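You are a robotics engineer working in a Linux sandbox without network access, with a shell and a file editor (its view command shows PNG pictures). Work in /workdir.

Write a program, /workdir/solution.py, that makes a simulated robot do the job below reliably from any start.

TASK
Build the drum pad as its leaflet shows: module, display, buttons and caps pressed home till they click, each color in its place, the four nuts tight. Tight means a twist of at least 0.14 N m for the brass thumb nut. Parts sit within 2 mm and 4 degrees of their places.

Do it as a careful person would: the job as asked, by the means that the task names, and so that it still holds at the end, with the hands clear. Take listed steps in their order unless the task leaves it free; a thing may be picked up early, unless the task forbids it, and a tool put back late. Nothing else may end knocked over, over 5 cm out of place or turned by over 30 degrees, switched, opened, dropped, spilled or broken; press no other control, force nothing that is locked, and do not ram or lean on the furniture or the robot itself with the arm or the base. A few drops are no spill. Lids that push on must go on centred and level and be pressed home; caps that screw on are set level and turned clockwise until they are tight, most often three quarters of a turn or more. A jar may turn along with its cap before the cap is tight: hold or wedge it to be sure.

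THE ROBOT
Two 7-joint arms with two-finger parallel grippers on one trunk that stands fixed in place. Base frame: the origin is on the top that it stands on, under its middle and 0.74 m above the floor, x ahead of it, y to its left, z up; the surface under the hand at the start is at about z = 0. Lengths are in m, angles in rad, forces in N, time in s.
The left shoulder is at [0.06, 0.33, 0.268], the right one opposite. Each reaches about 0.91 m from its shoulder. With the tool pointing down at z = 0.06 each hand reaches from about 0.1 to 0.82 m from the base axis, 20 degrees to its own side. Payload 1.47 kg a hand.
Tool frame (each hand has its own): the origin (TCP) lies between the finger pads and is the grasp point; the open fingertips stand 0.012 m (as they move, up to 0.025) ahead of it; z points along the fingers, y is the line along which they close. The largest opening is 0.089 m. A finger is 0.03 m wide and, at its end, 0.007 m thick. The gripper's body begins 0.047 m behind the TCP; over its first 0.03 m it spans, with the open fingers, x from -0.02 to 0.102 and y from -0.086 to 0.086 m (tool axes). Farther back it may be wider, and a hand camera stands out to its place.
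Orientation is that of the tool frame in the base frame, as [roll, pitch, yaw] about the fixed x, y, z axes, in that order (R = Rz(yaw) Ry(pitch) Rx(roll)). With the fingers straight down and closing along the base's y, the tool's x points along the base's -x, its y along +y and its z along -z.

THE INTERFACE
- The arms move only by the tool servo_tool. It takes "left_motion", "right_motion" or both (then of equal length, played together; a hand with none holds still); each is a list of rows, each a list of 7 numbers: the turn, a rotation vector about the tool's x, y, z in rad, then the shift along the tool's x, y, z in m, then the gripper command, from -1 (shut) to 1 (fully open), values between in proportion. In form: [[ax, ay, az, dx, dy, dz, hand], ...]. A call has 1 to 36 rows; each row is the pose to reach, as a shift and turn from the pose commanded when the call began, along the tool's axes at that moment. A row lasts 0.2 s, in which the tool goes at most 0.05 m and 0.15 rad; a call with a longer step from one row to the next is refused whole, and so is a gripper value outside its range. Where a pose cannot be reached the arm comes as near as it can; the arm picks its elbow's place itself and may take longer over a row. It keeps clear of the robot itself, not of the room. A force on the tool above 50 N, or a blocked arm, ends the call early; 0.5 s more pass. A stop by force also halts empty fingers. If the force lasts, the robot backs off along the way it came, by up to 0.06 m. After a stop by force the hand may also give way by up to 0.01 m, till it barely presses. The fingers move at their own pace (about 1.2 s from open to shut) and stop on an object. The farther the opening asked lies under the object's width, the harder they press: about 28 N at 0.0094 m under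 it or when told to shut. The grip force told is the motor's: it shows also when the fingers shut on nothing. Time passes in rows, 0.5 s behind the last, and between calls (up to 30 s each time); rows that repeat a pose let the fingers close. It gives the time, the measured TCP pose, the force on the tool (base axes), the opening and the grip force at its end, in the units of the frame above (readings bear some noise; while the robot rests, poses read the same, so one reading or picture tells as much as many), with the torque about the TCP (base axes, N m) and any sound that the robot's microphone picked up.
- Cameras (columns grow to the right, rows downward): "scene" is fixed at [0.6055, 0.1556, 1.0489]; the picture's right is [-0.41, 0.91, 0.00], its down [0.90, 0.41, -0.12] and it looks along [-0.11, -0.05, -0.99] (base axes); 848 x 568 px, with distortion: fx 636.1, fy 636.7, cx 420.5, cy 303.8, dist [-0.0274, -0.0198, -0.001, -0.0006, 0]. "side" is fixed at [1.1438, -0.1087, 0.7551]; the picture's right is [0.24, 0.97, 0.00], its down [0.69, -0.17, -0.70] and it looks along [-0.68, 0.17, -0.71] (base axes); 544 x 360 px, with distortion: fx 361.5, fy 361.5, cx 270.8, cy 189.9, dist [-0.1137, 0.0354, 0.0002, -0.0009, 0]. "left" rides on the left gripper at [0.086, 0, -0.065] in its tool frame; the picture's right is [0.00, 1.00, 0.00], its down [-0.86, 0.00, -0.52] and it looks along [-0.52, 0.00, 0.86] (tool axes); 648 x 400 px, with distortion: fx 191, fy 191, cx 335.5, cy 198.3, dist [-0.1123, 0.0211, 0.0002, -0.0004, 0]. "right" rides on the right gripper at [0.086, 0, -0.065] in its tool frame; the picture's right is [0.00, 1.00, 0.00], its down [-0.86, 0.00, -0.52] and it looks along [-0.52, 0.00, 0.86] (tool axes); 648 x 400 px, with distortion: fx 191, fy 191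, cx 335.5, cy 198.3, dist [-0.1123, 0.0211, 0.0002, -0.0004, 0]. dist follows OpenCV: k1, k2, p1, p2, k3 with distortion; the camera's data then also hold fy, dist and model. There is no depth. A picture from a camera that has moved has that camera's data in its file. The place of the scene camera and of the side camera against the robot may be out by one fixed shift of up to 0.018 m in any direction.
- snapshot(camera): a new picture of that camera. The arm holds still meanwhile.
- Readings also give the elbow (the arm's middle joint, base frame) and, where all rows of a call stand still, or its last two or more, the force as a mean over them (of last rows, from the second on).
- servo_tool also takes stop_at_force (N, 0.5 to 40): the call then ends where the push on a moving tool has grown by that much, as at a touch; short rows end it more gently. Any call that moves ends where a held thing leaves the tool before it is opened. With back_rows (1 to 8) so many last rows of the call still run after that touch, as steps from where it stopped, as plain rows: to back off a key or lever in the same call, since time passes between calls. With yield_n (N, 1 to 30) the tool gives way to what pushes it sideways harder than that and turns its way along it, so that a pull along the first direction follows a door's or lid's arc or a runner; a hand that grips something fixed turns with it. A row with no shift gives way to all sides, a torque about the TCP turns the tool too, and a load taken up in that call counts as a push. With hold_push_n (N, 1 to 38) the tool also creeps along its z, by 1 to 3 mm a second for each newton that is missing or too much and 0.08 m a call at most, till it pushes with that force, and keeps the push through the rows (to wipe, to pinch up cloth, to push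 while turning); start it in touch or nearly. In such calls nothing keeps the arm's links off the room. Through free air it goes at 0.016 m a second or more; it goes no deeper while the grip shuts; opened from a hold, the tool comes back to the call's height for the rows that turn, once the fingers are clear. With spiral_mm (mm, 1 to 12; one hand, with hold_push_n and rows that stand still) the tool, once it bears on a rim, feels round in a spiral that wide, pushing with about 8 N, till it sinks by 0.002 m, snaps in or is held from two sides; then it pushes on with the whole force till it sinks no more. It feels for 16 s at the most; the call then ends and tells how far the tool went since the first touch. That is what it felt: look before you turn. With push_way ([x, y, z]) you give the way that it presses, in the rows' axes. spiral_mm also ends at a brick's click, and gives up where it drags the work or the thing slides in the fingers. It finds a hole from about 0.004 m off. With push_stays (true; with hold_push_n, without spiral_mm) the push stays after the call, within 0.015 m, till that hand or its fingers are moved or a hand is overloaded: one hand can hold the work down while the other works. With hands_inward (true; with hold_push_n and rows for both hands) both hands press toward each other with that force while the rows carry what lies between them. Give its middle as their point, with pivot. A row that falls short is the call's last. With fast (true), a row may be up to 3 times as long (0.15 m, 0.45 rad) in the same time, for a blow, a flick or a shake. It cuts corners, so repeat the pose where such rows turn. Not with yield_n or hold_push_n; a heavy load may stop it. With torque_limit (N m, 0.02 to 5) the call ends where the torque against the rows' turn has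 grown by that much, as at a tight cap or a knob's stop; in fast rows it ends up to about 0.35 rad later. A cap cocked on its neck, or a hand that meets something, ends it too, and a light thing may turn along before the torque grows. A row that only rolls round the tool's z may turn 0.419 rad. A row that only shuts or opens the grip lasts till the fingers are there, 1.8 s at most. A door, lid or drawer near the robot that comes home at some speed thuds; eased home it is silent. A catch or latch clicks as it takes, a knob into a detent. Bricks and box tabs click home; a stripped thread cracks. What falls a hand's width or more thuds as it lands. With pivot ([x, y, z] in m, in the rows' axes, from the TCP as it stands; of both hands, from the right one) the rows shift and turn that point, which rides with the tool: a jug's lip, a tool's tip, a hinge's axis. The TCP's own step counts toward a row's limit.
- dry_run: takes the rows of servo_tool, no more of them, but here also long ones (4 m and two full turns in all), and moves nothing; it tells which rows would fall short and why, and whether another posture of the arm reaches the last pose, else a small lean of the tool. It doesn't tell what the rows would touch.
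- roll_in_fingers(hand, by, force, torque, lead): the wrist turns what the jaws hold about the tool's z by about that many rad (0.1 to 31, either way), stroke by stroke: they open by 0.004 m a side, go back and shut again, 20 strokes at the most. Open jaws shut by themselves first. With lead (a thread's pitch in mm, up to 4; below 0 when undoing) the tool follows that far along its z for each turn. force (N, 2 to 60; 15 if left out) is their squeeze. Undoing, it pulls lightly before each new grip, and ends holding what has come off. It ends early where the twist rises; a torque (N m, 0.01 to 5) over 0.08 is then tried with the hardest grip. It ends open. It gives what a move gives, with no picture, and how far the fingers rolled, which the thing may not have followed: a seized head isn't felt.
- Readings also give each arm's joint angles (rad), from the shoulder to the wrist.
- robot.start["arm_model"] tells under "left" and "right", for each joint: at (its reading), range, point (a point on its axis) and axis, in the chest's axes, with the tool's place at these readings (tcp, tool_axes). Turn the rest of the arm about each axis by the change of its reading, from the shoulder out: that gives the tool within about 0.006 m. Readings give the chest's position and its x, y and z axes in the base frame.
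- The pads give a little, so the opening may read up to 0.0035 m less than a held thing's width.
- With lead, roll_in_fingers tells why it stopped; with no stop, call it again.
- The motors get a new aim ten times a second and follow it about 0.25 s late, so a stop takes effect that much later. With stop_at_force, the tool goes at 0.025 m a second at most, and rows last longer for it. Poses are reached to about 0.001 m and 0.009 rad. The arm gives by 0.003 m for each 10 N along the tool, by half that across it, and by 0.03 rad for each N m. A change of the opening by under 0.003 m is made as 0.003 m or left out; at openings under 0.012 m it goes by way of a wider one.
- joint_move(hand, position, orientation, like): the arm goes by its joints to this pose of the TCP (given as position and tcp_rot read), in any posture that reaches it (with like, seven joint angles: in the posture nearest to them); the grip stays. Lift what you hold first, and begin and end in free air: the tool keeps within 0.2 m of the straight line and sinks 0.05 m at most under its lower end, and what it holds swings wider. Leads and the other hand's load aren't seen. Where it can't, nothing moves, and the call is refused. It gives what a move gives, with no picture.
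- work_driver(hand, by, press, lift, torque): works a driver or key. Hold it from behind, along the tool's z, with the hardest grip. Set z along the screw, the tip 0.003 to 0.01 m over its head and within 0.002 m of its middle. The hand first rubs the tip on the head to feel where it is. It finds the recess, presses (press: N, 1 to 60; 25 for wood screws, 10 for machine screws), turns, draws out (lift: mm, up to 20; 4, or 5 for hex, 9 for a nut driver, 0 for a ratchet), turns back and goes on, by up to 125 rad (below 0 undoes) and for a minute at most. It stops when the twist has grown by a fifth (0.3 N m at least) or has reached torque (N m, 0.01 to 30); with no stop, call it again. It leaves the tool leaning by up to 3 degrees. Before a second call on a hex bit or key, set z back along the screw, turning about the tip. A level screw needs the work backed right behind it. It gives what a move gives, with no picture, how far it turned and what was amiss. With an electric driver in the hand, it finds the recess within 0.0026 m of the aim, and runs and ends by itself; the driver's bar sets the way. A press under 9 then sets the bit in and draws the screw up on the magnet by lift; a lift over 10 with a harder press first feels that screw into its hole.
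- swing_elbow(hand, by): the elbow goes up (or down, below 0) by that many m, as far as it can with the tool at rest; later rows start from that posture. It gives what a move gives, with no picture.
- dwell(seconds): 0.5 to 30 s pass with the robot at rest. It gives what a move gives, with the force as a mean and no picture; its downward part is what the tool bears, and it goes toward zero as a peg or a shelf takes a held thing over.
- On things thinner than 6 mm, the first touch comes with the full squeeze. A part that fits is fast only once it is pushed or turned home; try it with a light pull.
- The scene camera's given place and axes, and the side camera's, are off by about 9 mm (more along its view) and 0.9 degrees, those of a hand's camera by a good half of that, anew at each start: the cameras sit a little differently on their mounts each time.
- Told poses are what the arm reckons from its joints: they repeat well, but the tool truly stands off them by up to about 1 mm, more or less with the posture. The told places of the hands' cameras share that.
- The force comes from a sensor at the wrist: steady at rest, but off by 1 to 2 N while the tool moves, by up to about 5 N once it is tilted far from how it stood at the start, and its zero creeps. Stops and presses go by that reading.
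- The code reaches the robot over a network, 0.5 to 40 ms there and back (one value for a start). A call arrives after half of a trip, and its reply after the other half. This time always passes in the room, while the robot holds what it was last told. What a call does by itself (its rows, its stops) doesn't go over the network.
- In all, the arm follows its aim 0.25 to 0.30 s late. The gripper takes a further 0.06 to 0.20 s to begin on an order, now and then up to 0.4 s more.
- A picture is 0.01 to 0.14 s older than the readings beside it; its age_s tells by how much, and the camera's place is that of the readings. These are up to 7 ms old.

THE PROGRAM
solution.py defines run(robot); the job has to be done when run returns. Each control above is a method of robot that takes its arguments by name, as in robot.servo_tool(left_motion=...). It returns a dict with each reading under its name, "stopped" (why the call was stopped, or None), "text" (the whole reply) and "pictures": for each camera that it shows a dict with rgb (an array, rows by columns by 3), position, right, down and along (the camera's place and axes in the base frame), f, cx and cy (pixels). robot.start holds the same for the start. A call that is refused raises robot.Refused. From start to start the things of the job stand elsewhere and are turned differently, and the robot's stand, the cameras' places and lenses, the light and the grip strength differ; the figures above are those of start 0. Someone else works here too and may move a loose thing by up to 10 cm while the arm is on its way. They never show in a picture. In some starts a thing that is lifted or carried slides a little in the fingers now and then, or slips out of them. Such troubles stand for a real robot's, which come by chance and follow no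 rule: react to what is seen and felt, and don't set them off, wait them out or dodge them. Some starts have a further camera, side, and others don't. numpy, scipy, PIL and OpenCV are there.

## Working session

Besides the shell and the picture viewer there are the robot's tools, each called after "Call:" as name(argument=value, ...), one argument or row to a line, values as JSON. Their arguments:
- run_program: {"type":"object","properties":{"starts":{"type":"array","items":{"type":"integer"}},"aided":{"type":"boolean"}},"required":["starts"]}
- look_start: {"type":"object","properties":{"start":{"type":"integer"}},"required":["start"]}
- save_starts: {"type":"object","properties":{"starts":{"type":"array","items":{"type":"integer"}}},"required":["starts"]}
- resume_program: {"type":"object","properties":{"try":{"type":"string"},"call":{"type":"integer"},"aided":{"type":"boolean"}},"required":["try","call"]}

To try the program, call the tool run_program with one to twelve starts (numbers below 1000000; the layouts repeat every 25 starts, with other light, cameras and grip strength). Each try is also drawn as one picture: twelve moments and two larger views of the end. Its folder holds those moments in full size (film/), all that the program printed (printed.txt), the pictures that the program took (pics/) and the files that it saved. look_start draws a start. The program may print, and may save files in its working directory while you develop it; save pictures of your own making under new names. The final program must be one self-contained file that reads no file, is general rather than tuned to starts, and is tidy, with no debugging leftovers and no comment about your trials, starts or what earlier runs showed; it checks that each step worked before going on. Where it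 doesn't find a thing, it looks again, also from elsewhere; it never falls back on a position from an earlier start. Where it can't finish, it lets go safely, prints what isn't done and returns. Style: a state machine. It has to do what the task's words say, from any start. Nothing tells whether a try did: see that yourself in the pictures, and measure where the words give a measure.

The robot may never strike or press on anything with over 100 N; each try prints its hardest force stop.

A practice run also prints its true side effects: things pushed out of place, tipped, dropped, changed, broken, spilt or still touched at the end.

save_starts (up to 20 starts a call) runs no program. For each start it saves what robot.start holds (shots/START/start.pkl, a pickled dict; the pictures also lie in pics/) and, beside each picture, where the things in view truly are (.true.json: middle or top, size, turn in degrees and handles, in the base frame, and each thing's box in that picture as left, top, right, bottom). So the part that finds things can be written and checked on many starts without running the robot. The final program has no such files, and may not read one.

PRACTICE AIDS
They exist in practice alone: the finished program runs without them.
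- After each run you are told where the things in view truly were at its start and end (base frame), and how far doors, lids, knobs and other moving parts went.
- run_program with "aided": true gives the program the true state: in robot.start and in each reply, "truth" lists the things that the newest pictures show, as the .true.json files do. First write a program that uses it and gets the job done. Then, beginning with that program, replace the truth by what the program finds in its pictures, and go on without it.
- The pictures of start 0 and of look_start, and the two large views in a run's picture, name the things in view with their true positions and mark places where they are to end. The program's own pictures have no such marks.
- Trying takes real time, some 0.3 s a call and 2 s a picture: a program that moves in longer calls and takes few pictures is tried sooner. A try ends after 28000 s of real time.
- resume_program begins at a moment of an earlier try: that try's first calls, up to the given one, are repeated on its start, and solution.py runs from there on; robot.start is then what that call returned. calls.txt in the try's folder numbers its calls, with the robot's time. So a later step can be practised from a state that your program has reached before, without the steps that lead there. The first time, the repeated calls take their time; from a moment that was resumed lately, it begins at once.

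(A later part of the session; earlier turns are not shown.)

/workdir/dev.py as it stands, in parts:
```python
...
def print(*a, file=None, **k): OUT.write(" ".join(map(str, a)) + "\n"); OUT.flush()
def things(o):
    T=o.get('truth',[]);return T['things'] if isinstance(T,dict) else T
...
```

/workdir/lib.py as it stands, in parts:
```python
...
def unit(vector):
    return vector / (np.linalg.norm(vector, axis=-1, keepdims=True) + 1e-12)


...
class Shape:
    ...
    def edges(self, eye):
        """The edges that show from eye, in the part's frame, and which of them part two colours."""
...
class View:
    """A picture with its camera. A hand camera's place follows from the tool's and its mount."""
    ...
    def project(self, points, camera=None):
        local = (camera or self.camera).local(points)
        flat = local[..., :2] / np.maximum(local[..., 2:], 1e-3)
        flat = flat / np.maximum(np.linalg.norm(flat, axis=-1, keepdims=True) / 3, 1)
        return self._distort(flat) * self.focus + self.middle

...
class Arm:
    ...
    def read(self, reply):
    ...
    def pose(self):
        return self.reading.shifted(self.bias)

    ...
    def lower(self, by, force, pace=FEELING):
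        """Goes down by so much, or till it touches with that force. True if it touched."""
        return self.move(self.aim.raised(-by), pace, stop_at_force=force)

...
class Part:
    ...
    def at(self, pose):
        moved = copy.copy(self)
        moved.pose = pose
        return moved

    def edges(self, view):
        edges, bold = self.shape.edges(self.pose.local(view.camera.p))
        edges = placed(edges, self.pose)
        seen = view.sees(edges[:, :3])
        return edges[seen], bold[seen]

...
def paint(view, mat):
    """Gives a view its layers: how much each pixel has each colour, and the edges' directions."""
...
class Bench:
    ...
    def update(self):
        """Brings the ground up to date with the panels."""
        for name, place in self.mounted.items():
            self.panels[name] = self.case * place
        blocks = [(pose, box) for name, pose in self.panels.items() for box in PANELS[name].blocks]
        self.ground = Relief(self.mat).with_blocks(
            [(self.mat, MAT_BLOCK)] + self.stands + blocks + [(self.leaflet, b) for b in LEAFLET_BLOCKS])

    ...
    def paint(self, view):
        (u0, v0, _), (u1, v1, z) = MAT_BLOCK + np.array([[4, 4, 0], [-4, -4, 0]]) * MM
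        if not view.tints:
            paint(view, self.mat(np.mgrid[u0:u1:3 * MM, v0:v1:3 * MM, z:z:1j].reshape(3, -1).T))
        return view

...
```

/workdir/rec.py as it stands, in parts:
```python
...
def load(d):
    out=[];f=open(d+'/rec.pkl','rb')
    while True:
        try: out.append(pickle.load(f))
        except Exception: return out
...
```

```bash
cd /workdir && ./lg 16 25 44 55; for s in 1 37; do echo == $s; ./lg 16 $s; done
```

```text
 #44 86.0 r n1 [179.8 144.5 52.4] w20.1 F [1.5, -0.6, 1.2] Tz -0.03 
STATE #44 86.0 fit_panel the board wall 210
 #45 90.0 r n17 [407.2 -32.3 74.8] w20.1 F [0.2, -0.3, -1.0] Tz 0.0 
 #46 look right
 fit_edges n170 share 0.97 [-2.6 -2.04 0.74 -0.08 -0.05 0. ]
 held [ -0.4 -15.71 27.65] [ 0.08 0.06 -0. ] ERR [ 0.02 -0.88 -18.85] tilt 0.1/0 yaw 0.08
 #47 90.9 r n1 [409.9 -30.3 74.9] w20.1 F [0.1, -0.2, -0.8] Tz 0.01 
 #48 92.1 r n3 [410.2 -30. 61.2] w20.1 F [0.1, -0.3, -0.9] Tz 0.0 {saf: 5} 
 #49 92.9 r n1 [410.1 -29. 60.4] w20.1 F [0.1, -0.2, -1.0] Tz 0.01 
 #50 93.6 r n1 [409.1 -28.9 61.1] w20.1 F [0.0, -0.2, -1.0] Tz 0.0 
 #51 94.4 r n1 [410.1 -29.1 60.9] w20.1 F [0.3, -0.1, -0.9] Tz 0.01 
 #52 95.2 r n1 [410.1 -29.2 60.5] w20.1 F [0.3, -0.1, -0.9] Tz 0.01 
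 #53 96.6 r n6 [409.9 -29.1 57.6] w20.1 F [0.0, -0.2, -0.9] Tz -0.01 {saf: 5} {row 4: F was asked; the commanded }
 #54 112.6 r n3 [406.5 -35.8 51.8] w20.1 F [-0.8, -3.2, 6.6] Tz -0.25 {hold_push_n: 7, spiral_mm: 2.5} {the right tool went si: [-0.0036, -0.0068, -0.0007]}
 height 0.1 clicked False xy [1.94 6.89]
 #55 114.6 r n1 [406.5 -35.9 51.8] w28.5 F [0.0, -0.2, 0.2] Tz 0.0 
STATE #55 114.6 inspect the blue module at (-54, 19) wall 318
== 1
#0 0.0 survey the board
 parts 18 bias [array([ 0. , 0. , -0.1]), array([-0.9, 0.8, 0.7])]
#32 37.2 take_panel the board
#45 80.4 fit_panel the board
 held [ -0.16 -15.9 27.76] [-0.07 0.34 0.07] ERR [ -0.46 0.05 -18.9 ] tilt 0.6/1 yaw -0.14
 height -0.1 clicked False xy [-0.35 5.15]
#56 109.7 inspect the blue module at (-54, 19)
 part sc 0.82 lead 0.25 tilt 0 r FIT c2.4 pick(l0 r0) put(l0 R0.49) ERR [0.11 0.5 0.01] tilt 0.0/0 yaw 0.49
#64 120.2 take_part the blue module at (-54, 19)
#67 126.5 fit_part the blue module at (-54, 19)
 held [ 1.05 0. 21.96] [-1.33 0. -0.74] ERR [-0.11 0.58 -0.24] tilt 1.2/0 yaw -0.85
 board ERR [ 1.06 -3.58 -20. ] tilt 0.0/0 yaw -0.46
 height 0.5 clicked True xy [3.5 0.7]
#78 143.1 press the blue module at (-54, 19)
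#78 143.1 inspect the slate display at (0, 52)
 part sc 0.49 lead 0.01 tilt 0 l FIT c3.4 pick(l0 r0) put(l0 R0.50) ERR [0.18 2.19 0. ] tilt 0.0/0 yaw -8.14
#86 152.8 take_part the slate display at (0, 52)
#91 162.4 fit_part the slate display at (0, 52)
 held [-0.31 -0.09 25.6 ] [ 0.16 3.51 -2.18] ERR [-0.61 1.03 -0.24] tilt 3.7/0 yaw -7.35
 board ERR [ 0.02 1.37 -20. ] tilt 0.0/0 yaw 0.01
 height 2.9 clicked False xy [-1.09 0.1 ]
#102 190.2 fit_part the slate display at (0, 52)
 held [-2.98 -0.12 24.7 ] [ 0.1 1.77 -3.96] ERR [-3.17 0.54 -3.62] tilt 1.7/5 yaw -5.78
 board ERR [ -0.27 0.11 -20. ] tilt 0.0/0 yaw 0.17
 height -1.6 clicked False xy [-1.54 0.8 ]
#115 218.8 press the slate display at (0, 52)
#122 225.7 take_panel the plate
#133 242.6 fit_panel the plate
 held [-0.63 -0.09 24.56] [ 0.12 0.02 -0.16] ERR [0.16 0.16 2.59] tilt 0.4/0 yaw -0.30
 board ERR [ 0.04 1.08 -20. ] tilt 0.0/0 yaw 0.31
 height 0.3 clicked False xy [ 0.55 -0.07]
#144 255.7 inspect the brass nut at (-100, -72)
 part sc 0.91 lead 0.26 tilt 0 r FIT c0.3 pick(l0 r0) put(l0 R0.54) ERR [-0.08 0.63 -0.5 ] tilt 0.0/0 yaw 76.00
#150 262.0 take_part the brass nut at (-100, -72)
#155 269.3 fit_part the brass nut at (-100, -72)
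 held [-1.03 0.03 23.24] [-0.5 -1. -0.25] ERR [-0.56 0.55 -1.32] tilt 0.9/0 yaw 76.71
 board ERR [ -0.1 2.08 -20. ] tilt 0.0/0 yaw 0.07
 plate ERR [-1.1 2.08 2. ] tilt 0.0/0 yaw 0.07
 height 3.9 clicked False xy [-1.12 2.5 ]
#166 280.7 screw the brass nut at (-100, -72)
Not done: the brass nut at (100, 72), the brass nut at (100, -72), the brass nut at (-100, 72), the red button at (-72, -8), the yellow button at (-24, -8), the green but
END 357.5.0417 ['the brass nut at (100, 72)', 'the brass nut at (100, -72)', 'the brass nut at (-100, 72)', 'the red button at (-72, -8)', 'the yellow button at (-24, -8)
== 37
#0 0.0 survey the board
 parts 18 bias [array([0. , 0. , 0.1]), array([-1.1, 1.3, 0.1])]
#32 40.5 take_panel the board
#40 84.0 fit_panel the board
 held [ 0.27 16.24 32.35] [-0.36 -0.62 0.26] ERR [ -0.73 1.12 -19.22] tilt 0.9/1 yaw -0.10
 height 0.7 clicked False xy [0.12 0.2 ]
#50 95.8 inspect the blue module at (-54, 19)
 part sc 0.77 lead 0.23 tilt 30 r stage c11.3 pick(l24 r0) put(l55 R0.55) ERR [-1.05 1.56 -0.58] tilt 30.1/36 yaw 0.13
#58 107.6 inspect the blue module at (-54, 19)
 part sc 0.73 lead 0.19 tilt 29 r stage c10.9 pick(l24 r0) put(l54 R0.55) ERR [-1.61 2.5 -1. ] tilt 29.1/36 yaw 0.40
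#66 124.6 take_part the blue module at (-54, 19)
#71 135.4 set_down the blue module at (-54, 19)
#77 146.1 inspect the blue module at (-54, 19)
 part sc 0.83 lead 0.28 tilt 0 r FIT c2.2 pick(l0 r0) put(l0 R0.43) ERR [-1.02 2.31 0.01] tilt 0.0/0 yaw -0.15
#82 151.5 take_part the blue module at (-54, 19)
#85 161.2 fit_part the blue module at (-54, 19)
 held [ 0.64 0.12 21.66] [-0.31 -0.3 -1.35] ERR [-0.55 1.86 -0.11] tilt 0.7/0 yaw 2.60
 board ERR [ -0.68 0.3 -20. ] tilt 0.0/0 yaw 0.16
 height 0.5 clicked True xy [0.9 0.9]
#96 182.5 press the blue module at (-54, 19)
#96 182.5 inspect the slate display at (0, 52)
 part sc 0.51 lead 0.06 tilt 0 l FIT c3.7 pick(l0 r0) put(l0 R0.56) ERR [-0.72 1.65 -0. ] tilt 0.0/0 yaw -1.66
#105 194.2 take_part the slate display at (0, 52)
#108 203.4 fit_part the slate display at (0, 52)
 held [ 0.08 -0.04 26.15] [-2.13 2.29 -1.1 ] ERR [-1.35 1.37 -0.44] tilt 3.0/0 yaw -0.79
 board ERR [ -0.58 0.34 -20. ] tilt 0.0/0 yaw 0.24
 height 0.2 clicked False xy [0.15 0.13]
#118 217.1 press the slate display at (0, 52)
#127 225.2 take_panel the plate
#140 242.6 fit_panel the plate
 held [-0.85 0.32 24.56] [-0.28 -0.41 0.04] ERR [-0.27 0.05 2.75] tilt 0.8/1 yaw 0.45
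 board ERR [ -0.17 -0.11 -20. ] tilt 0.0/0 yaw 0.43
 height 0.5 clicked False xy [0.18 0.38]
#151 256.6 inspect the brass nut at (-100, -72)
 part sc 0.87 lead 0.27 tilt 0 r FIT c1.6 pick(l0 r0) put(l0 R0.53) ERR [-0.71 1.94 -0.5 ] tilt 0.0/0 yaw -96.00
#156 262.4 take_part the brass nut at (-100, -72)
#159 269.8 fit_part the brass nut at (-100, -72)
 held [-0.56 0.21 22.7 ] [-0.03 0.26 -0.22] ERR [-1. 1.18 0.15] tilt 0.2/0 yaw -96.29
 board ERR [ -0.32 0.4 -20. ] tilt 0.0/0 yaw 0.21
 plate ERR [-1.32 1.4 2. ] tilt 0.0/0 yaw 0.21
 height 2.5 clicked False xy [-0.84 5.49]
#169 297.3 screw the brass nut at (-100, -72)
Not done: the brass nut at (100, 72), the brass nut at (100, -72), the brass nut at (-100, 72), the red button at (-72, -8), the yellow button at (-24, -8), the green but
END 377.1.9509 ['the brass nut at (100, 72)', 'the brass nut at (100, -72)', 'the brass nut at (-100, 72)', 'the red button at (-72, -8)', 'the yellow button at (-24, -8)
```

```bash
cd /workdir && for s in 1 37 27 30 34; do echo == $s; awk '/STATE.*fit_part the blue/{c++} c==1{print} /height/&&c==1{exit}' runs/016_start$s/out.txt | sed "s/  */ /g; s/'//g; s/ servo//; s/stop_at_force/saf/; s/stopped: stopped in //" | cut -c1-220 | grep -v "look\|STATE" | awk '/held|board ERR|height|saf|hold_push/'; done; python - <<'E'
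import rec
r=rec.load('runs/016_start25');print(r[72][2]['text'][-700:]);print(r[71][2]['stopped'])
r=rec.load('runs/016_start1');print([ (k,x[2]['stopped']) for k,x in enumerate(r) if x[1].get('spiral_mm')])
E
```

```text
== 1
 held [ 1.05 0. 21.96] [-1.33 0. -0.74] ERR [-0.11 0.58 -0.24] tilt 1.2/0 yaw -0.85
 board ERR [ 1.06 -3.58 -20. ] tilt 0.0/0 yaw -0.46
 #71 132.1 r n9 [461.3 -67.2 65.3] w20.1 F [0.2, -0.1, -0.3] Tz 0.01 {saf: 5} 
 #76 136.4 r n8 [461.7 -66.2 63.1] w20.1 F [0.6, 0.0, 0.3] Tz -0.01 {saf: 5} {row 4: F was asked; the commanded }
 #77 141.4 r n3 [461.4 -63.4 54.5] w20.1 F [0.0, 0.0, 0.0] Tz 0.01 {hold_push_n: 30, spiral_mm: 3.5} {row 3: it sank and bears again, or is held from two sides; the commanded pos, the right tool went si: [-0.0008, 0.0022
 height 0.5 clicked True xy [3.5 0.7]
== 37
 held [ 0.64 0.12 21.66] [-0.31 -0.3 -1.35] ERR [-0.55 1.86 -0.11] tilt 0.7/0 yaw 2.60
 board ERR [ -0.68 0.3 -20. ] tilt 0.0/0 yaw 0.16
 #89 168.1 r n9 [ 445.1 -140.5 64.4] w20.1 F [0.1, 0.1, -0.3] Tz 0.0 {saf: 5} 
 #94 172.5 r n7 [ 446. -139.2 61.9] w20.1 F [-0.5, 0.0, 0.2] Tz 0.01 {saf: 5} {row 4: F was asked; the commanded }
 #95 181.6 r n3 [ 445.6 -138.4 54.1] w20.1 F [-1.2, -1.0, 1.8] Tz 0.02 {hold_push_n: 30, spiral_mm: 3.5} {row 3: it sank and bears again, or is held from two sides; the commanded pos, the right tool went si: [-0.0004, 0.
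 height 0.5 clicked True xy [0.9 0.9]
== 27
 held [ 0.02 -0.05 22.28] [-1.52 -1.26 -0.22] ERR [ 0.24 0.3 -0.28] tilt 2.2/0 yaw 0.01
 board ERR [ 0.82 -0.26 -20. ] tilt 0.0/0 yaw -0.10
 #68 121.5 r n9 [ 445.8 -139.6 65.6] w20.0 F [-0.1, 0.1, 0.1] Tz 0.01 {saf: 5} 
 #73 125.9 r n7 [ 445.6 -139.3 61.7] w20.0 F [-0.5, 0.1, 0.6] Tz 0.0 {saf: 5} {row 5: F was asked; the commanded }
 #74 143.0 r n3 [ 442.3 -145.3 59.3] w20.0 F [8.4, 4.3, 6.0] Tz -0.1 {hold_push_n: 30, spiral_mm: 3.5} {the right tool went si: [-0.0035, -0.0063, -0.0017]}
 height 5.4 clicked False xy [-1.92 -6.18]
== 30
 held [ 0.66 0.06 22.38] [ 1.77 -0.02 0.15] ERR [-0.26 0.81 -0.05] tilt 1.9/0 yaw -0.07
 board ERR [ -0.77 -0.26 -20. ] tilt 0.0/0 yaw -0.11
 #69 116.4 r n9 [ 466.5 -165.8 65.9] w19.9 F [0.3, -0.1, 0.0] Tz 0.0 {saf: 5} 
 #74 120.8 r n7 [ 466.2 -165.4 61.8] w19.9 F [-0.1, 0.1, -0.5] Tz 0.01 {saf: 5} {row 4: F was asked; the commanded }
 #75 137.9 r n3 [ 461.2 -172.8 59.8] w19.9 F [0.5, 0.5, 10.2] Tz 0.03 {hold_push_n: 30, spiral_mm: 3.5} {the right tool went si: [-0.0053, -0.0076, -0.0016]}
 height 6.0 clicked False xy [-6.8 -4.62]
== 34
 held [ 0.66 0.01 21.16] [-0.33 -0.3 0.53] ERR [ 1.11 -1. 0.68] tilt 0.4/0 yaw -0.65
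 board ERR [ -0.01 1.11 -20. ] tilt 0.0/0 yaw -0.04
 #77 133.5 l n9 [445.6 -66.6 64.5] w20.0 F [-0.3, 0.1, 0.1] Tz 0.01 {saf: 5} 
 #82 138.1 l n7 [445.7 -68.2 62.2] w20.0 F [1.0, -0.8, 0.4] Tz 0.0 {saf: 5} {row 5: F was asked; the commanded p}
 #83 155.1 l n3 [436.2 -69.3 60.1] w20.0 F [0.5, 2.1, 8.7] Tz 0.08 {hold_push_n: 30, spiral_mm: 3.5} {the left tool went sin: [-0.0097, -0.0009, -0.0009]}
 height 7.6 clicked False xy [-5.09 7.44]
ft_joint angles: [-0.079, -0.726, -0.223, 2.257, -0.148, 1.595, 0.188]
left_elbow: [-0.097, 0.329, 0.521]
right_position: [0.4373, -0.0826, 0.0591]
right_tcp_rot: [3.129, 0.024, 2.308]
right_ft_force: [5.1, -3.2, 10.3]
right_mean force: [-0.77, -0.14, 8.02]
right_ft_torque: [-0.1, -0.1, 0.1]
right_gripper_width: 0.0201
right_finger_force: 28.0
right_joint angles: [-0.234, 0.318, 0.813, 2.309, -0.429, 0.639, -1.405]
right_elbow: [0.1909, -0.3219, 0.5351]
right joints allow a turn about the tool's z of: [4.712, -2.094]
the right tool went since the first touch: [-0.0048, -0.0066, -0.0018]
chest position: [0.0, -0.0, 0.2681]
chest axes: [[1.0, 0.0, 0.0001], [0.0, 1.0, 0.0], [-0.0001, 0.0, 1.0]]
stopped in row 5 (right hand): the force on the tool changed by as much as was asked; the commanded pose now lies on the row's line, as far along as the tool got
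[(55, None), (77, 'stopped in row 3 (right hand): it sank and bears again, or is held from two sides; the commanded pose is now the measured one'), (101, None), (114, 'stopped in row 3 (left hand): it sank and bears again, or is held from two sides; the commanded pose is now the measured one'), (165, 'stopped in row 3 (right hand): it sank and bears again, or is held from two sides; the commanded pose is now the measured one')]
```

```bash
cd /workdir && ./lg 16 1 159 205 | cut -c1-190;  ./lg 16 37 166 169
```

```text
 #159 272.8 r n3 [ 548.5 -109.7 95. ] w19.2 F [0.2, 0.0, -0.6] Tz 0.01 {saf: 5} 
 #160 273.5 r n1 [ 550.4 -108.5 97.1] w19.2 F [0.0, -0.3, -0.8] Tz 0.0 
 #161 274.2 r n1 [ 549.4 -109.4 95.2] w19.2 F [0.0, 0.0, -0.6] Tz 0.01 
 #162 275.0 r n1 [ 550.4 -108.8 95.5] w19.2 F [-0.2, -0.2, -0.8] Tz 0.01 
 #163 275.7 r n1 [ 550.4 -108.9 95.6] w19.2 F [-0.1, -0.1, -0.7] Tz 0.01 
 #164 277.2 r n8 [ 550.2 -109.6 91.9] w18.4 F [-0.2, -0.1, -0.2] Tz 0.01 {saf: 5} {row 5: F was asked; the commanded }
 #165 279.7 r n3 [ 548.1 -111.1 86.7] w18.4 F [0.3, 0.2, 0.0] Tz 0.02 {hold_push_n: 9, spiral_mm: 3.5} {row 3: it sank and bears again, or is held from two sides; the commanded pos, the righ
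 height 3.9 clicked False xy [-1.12 2.5 ]
 #166 280.7 r n1 [ 548.1 -111.1 86.6] w27.5 F [0.1, 0.1, -0.3] Tz 0.01 
STATE #166 280.7 screw the brass nut at (-100, -72) wall 731
 #167 283.0 r n9 [ 548.1 -111. 86.2] w27.5 F [-0.2, 0.2, -0.6] Tz 0.01 
 #168 284.3 r n1 [ 548.1 -111.5 86.4] w20.1 F [-0.3, -1.5, -0.2] Tz 0.0 
 #169 287.7 r n14 [ 548.5 -111.2 85.8] w20.1 F [0.8, -0.3, -0.4] Tz 0.02 {torque_limit: 0.2} 
 #170 288.8 r n1 [ 548.3 -111.3 86.9] w26.9 F [0.2, 0.1, -0.4] Tz 0.0 
 #171 289.5 r n1 [ 548.5 -111.3 85.5] w26.9 F [0.0, 0.1, -0.4] Tz 0.01 
 #172 292.6 r n13 [ 548.8 -111.5 85.8] w26.9 F [0.0, -0.1, -0.3] Tz 0.0 
 #173 294.0 r n1 [ 548.9 -111.5 85.7] w19.2 F [0.1, -0.4, -0.4] Tz -0.01 
 #174 297.9 r n13 [ 547.2 -111.6 85.5] w18.4 F [0.0, 0.4, -0.2] Tz -0.02 {torque_limit: 0.2} 
 #175 299.8 r n1 [ 548. -111.7 85.3] w27.5 F [0.2, 0.3, -0.3] Tz 0.01 
 #176 300.5 r n1 [ 548.1 -111.6 85.5] w27.5 F [0.2, 0.3, -0.3] Tz 0.0 
 #177 303.6 r n13 [ 547.9 -112. 84.8] w27.5 F [0.2, 0.3, -0.1] Tz 0.0 
 #178 305.0 r n1 [ 547.9 -111.8 84.9] w19.6 F [0.2, 0.1, -0.1] Tz 0.02 
 #179 308.9 r n13 [ 547.5 -111.4 84.4] w19.6 F [-0.4, 0.2, -0.3] Tz -0.01 {torque_limit: 0.2} 
 #180 310.6 r n1 [ 548. -111.3 84.9] w27.5 F [0.1, 0.1, -0.6] Tz 0.01 
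 #181 311.3 r n1 [ 548.1 -111.5 83.7] w27.5 F [0.0, -0.1, -0.4] Tz 0.0 
 #182 314.6 r n13 [ 548.1 -111.1 83.8] w27.5 F [-0.1, 0.0, -0.5] Tz 0.0 
 #183 315.7 r n1 [ 548.1 -112. 83.9] w20.1 F [-0.3, -2.6, 0.1] Tz 0.0 
 #184 319.0 r n13 [ 547.8 -111.1 83.5] w20.1 F [0.1, 0.2, -0.2] Tz -0.01 {torque_limit: 0.2} 
 #185 320.1 r n1 [ 547.8 -111.3 84.7] w26.9 F [0.1, 0.3, -0.4] Tz 0.0 
 #186 320.8 r n1 [ 547.5 -111.2 83.3] w26.9 F [0.1, 0.3, -0.2] Tz 0.01 
 #187 323.9 r n13 [ 547.4 -111.3 83.5] w26.9 F [0.2, 0.4, -0.7] Tz 0.01 
 #188 325.1 r n1 [ 547.9 -112.1 83.7] w18.9 F [0.2, -2.2, -0.3] Tz -0.01 
 #189 329.1 r n13 [ 547.5 -111.4 83. ] w18.4 F [0.5, 0.3, -0.4] Tz -0.01 {torque_limit: 0.2} 
 #190 330.8 r n1 [ 548.3 -111.7 83.9] w27.5 F [-0.2, 0.0, -0.2] Tz 0.01 
 #191 331.5 r n1 [ 548.3 -111.8 82.7] w27.5 F [-0.1, 0.1, -0.1] Tz 0.01 
 #192 334.6 r n13 [ 548.3 -111.6 82.9] w27.5 F [0.2, 0.1, -0.3] Tz 0.0 
 #193 335.8 r n1 [ 548.6 -112.2 82.8] w19.6 F [0.1, -2.4, -0.1] Tz 0.01 
 #194 338.9 r n13 [ 547.7 -111.1 82.3] w19.6 F [-1.7, 0.6, -0.3] Tz 0.02 {torque_limit: 0.2} 
 #195 340.3 r n1 [ 547.7 -111.2 82.6] w27.5 F [0.0, 0.0, -0.4] Tz 0.0 
 #196 341.1 r n1 [ 547.8 -111.2 82.7] w27.5 F [0.0, 0.0, -0.4] Tz 0.0 
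 #197 344.2 r n13 [ 548.7 -111.1 82.1] w27.5 F [0.5, 0.2, -0.4] Tz 0.0 
 #198 345.3 r n1 [ 547.7 -112.5 82.1] w20.1 F [-1.5, -2.4, 0.2] Tz 0.01 
 #199 348.5 r n13 [ 547.6 -111.4 81.3] w20.1 F [-0.1, 0.0, -0.3] Tz 0.02 {torque_limit: 0.2} 
 #200 349.7 r n1 [ 547.9 -111.2 82.3] w26.9 F [0.1, 0.1, -0.2] Tz 0.01 
 #201 350.4 r n1 [ 547.7 -111.4 81.1] w26.9 F [0.2, 0.1, -0.1] Tz 0.01 
 #202 353.5 r n13 [ 547.9 -111. 81.3] w26.9 F [-0.2, 0.5, -0.3] Tz 0.0 
 #203 354.9 r n1 [ 548.4 -112. 81.1] w18.9 F [0.7, -2.2, -0.3] Tz -0.01 
 #204 356.3 r n13 [ 547.2 -111.3 80.6] w18.9 F [0.7, 1.4, -0.3] Tz -0.16 {torque_limit: 0.2} {row 5: the torque grew by the amount asked; the commanded pose is now the me}
 #205 357.5 r n1 [ 547.7 -112.5 80.7] w28.1 F [0.0, 0.1, -0.4] Tz 0.0 
Not done: the brass nut at (100, 72), the brass nut at (100, -72), the brass nut at (-100, 72), the red button at (-72, -8), the yellow button at (-24, -8), the green button at (24, -8), the
END 357.5 wall 954.0417 [the brass nut at (100, 72), the brass nut at (100, -72), the brass nut at (-100, 72), the red button at (-72, -8), the yellow button at (-24, -8), the green button a
 #166 276.9 r n1 [ 542.8 -106.7 95.1] w20.1 F [0.3, 0.5, -0.3] Tz 0.0 
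 #167 278.4 r n8 [ 542.8 -107. 90.8] w20.1 F [0.0, 0.2, -0.5] Tz 0.0 {saf: 5} {row 5: F was asked; the commanded }
 #168 295.8 r n3 [ 544.5 -111.7 84.6] w18.9 F [-5.7, -0.5, 10.2] Tz -0.21 {hold_push_n: 9, spiral_mm: 3.5} {the right tool went si: [0.0014, -0.0049, -0.0018]}
 height 2.5 clicked False xy [-0.84 5.49]
 #169 297.3 r n1 [ 544.5 -111.8 84.6] w27.9 F [0.4, 0.2, 0.0] Tz 0.0 
STATE #169 297.3 screw the brass nut at (-100, -72) wall 672
```

```bash
cd /workdir && cat > jb.py <<'E'
# offline: load a job state and recorded views
import pickle,glob,sys,numpy as np,cv2,rec,lib
from lib import *
np.set_printoptions(suppress=True,linewidth=200,precision=2)
class Rb:
    class Refused(Exception):pass
class Loader(pickle.Unpickler):
    def persistent_load(s,k):return Rb if k=='robot' else None
    def find_class(s,m,n):return getattr(lib,n) if hasattr(lib,n) and not m.startswith(('numpy','builtins','copy')) else super().find_class(m,n)
def rd(run,start):return 'runs/%03d_start%d'%(run,start)
def states(d,name=''):return sorted((int(f.split('/')[-1].split('_')[0]),f) for f in glob.glob(d+'/st/*%s.pkl'%name))
def job(f):
    j,name=Loader(open(f,'rb')).load()
    if j.bench:j.bench.update()
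    return j
_R={}
def calls(d):
    if d not in _R:_R.clear();_R[d]=rec.load(d)
    return _R[d]
def view(d,j,k):
    r=calls(d);c=r[k][1]['camera'];a={a.side:a for a in j.arms}.get(c)
    i=k
    while isinstance(r[i][2],tuple) or 'left_position' not in r[i][2]:i-=1
    if a:a.read(r[i][2])
    v=View(rec.pic(r[k][2]['pictures'][c]),a);v.call=k;v.truth=rec.things(r[k][2])
    if not a and j.scene_camera:v.told=j.scene_camera
    return j.bench.paint(v)
def looks(d,a,b):return [k for k,c in enumerate(calls(d)) if a<k<=b and c[0]=='snapshot']
def truth(v,word,p):
    T=[t for t in v.truth if word in t['name']]
    return min(T,key=lambda t:np.linalg.norm(p-t['centre'])) if T else None
def crop(v,x,half=0.03,n=240,edges=None):
    c=v.camera;z=unit(x-c.p);a=unit(np.cross(c.R[:,1],z));b=np.cross(z,a);t=np.linspace(-half,half,n)
    P=x+t[None,:,None]*a+t[:,None,None]*b;m=v.project(P).astype(np.float32)
    im=cv2.remap(v.rgb,m[...,0],m[...,1],cv2.INTER_CUBIC).clip(0,255).astype(np.uint8)
    if edges is not None and len(edges):
        Q=edges[:,:3];q=(Q-c.p)*(np.linalg.norm(x-c.p)/((Q-c.p)@z))[...,None]+c.p-x
        for p in np.stack([q@a,q@b],-1)/(2*half)*(n-1)+(n-1)/2:
            if np.abs(p).max()<3000:cv2.circle(im,tuple(np.round(p*16).astype(int)),14,(255,0,255),-1,cv2.LINE_AA,4)
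    return im
def sheet(ims,cols,f='v/a.png'):
    ims=list(ims)+[0*ims[0]]*(-len(ims)%cols)
    cv2.imwrite(f,np.vstack([np.hstack(ims[i:i+cols]) for i in range(0,len(ims),cols)])[...,::-1])
E
cat > t13.py <<'E'
from jb import *
ims=[]
for s,k in((1,91),(37,108)):
    d=rd(16,s);j=job(d+'/st/%d_fit_part.pkl'%k);p=j.part
    for c in looks(d,k-14,k)[-2:]:
        v=view(d,j,c);ims.append(crop(v,p.pose.p,edges=p.edges(v)[0],n=300))
    v=view(d,j,looks(d,k,k+9)[0]);h=p.at(j.arm.pose*j.held);ims.append(crop(v,h.pose.p,n=300));ims.append(crop(v,h.pose.p,edges=h.edges(v)[0],n=300))
for s,k in((1,67),(1,155)):
    d=rd(16,s);j=job(d+'/st/%d_fit_part.pkl'%k);p=j.part
    v=view(d,j,looks(d,k,k+9)[0]);h=p.at(j.arm.pose*j.held);ims.append(crop(v,h.pose.p,edges=h.edges(v)[0],n=300));ims.append(crop(v,h.pose.p,0.1,n=300))
sheet(ims,4)
E
OMP_NUM_THREADS=1 python t13.py
```

```text
(no output)
```

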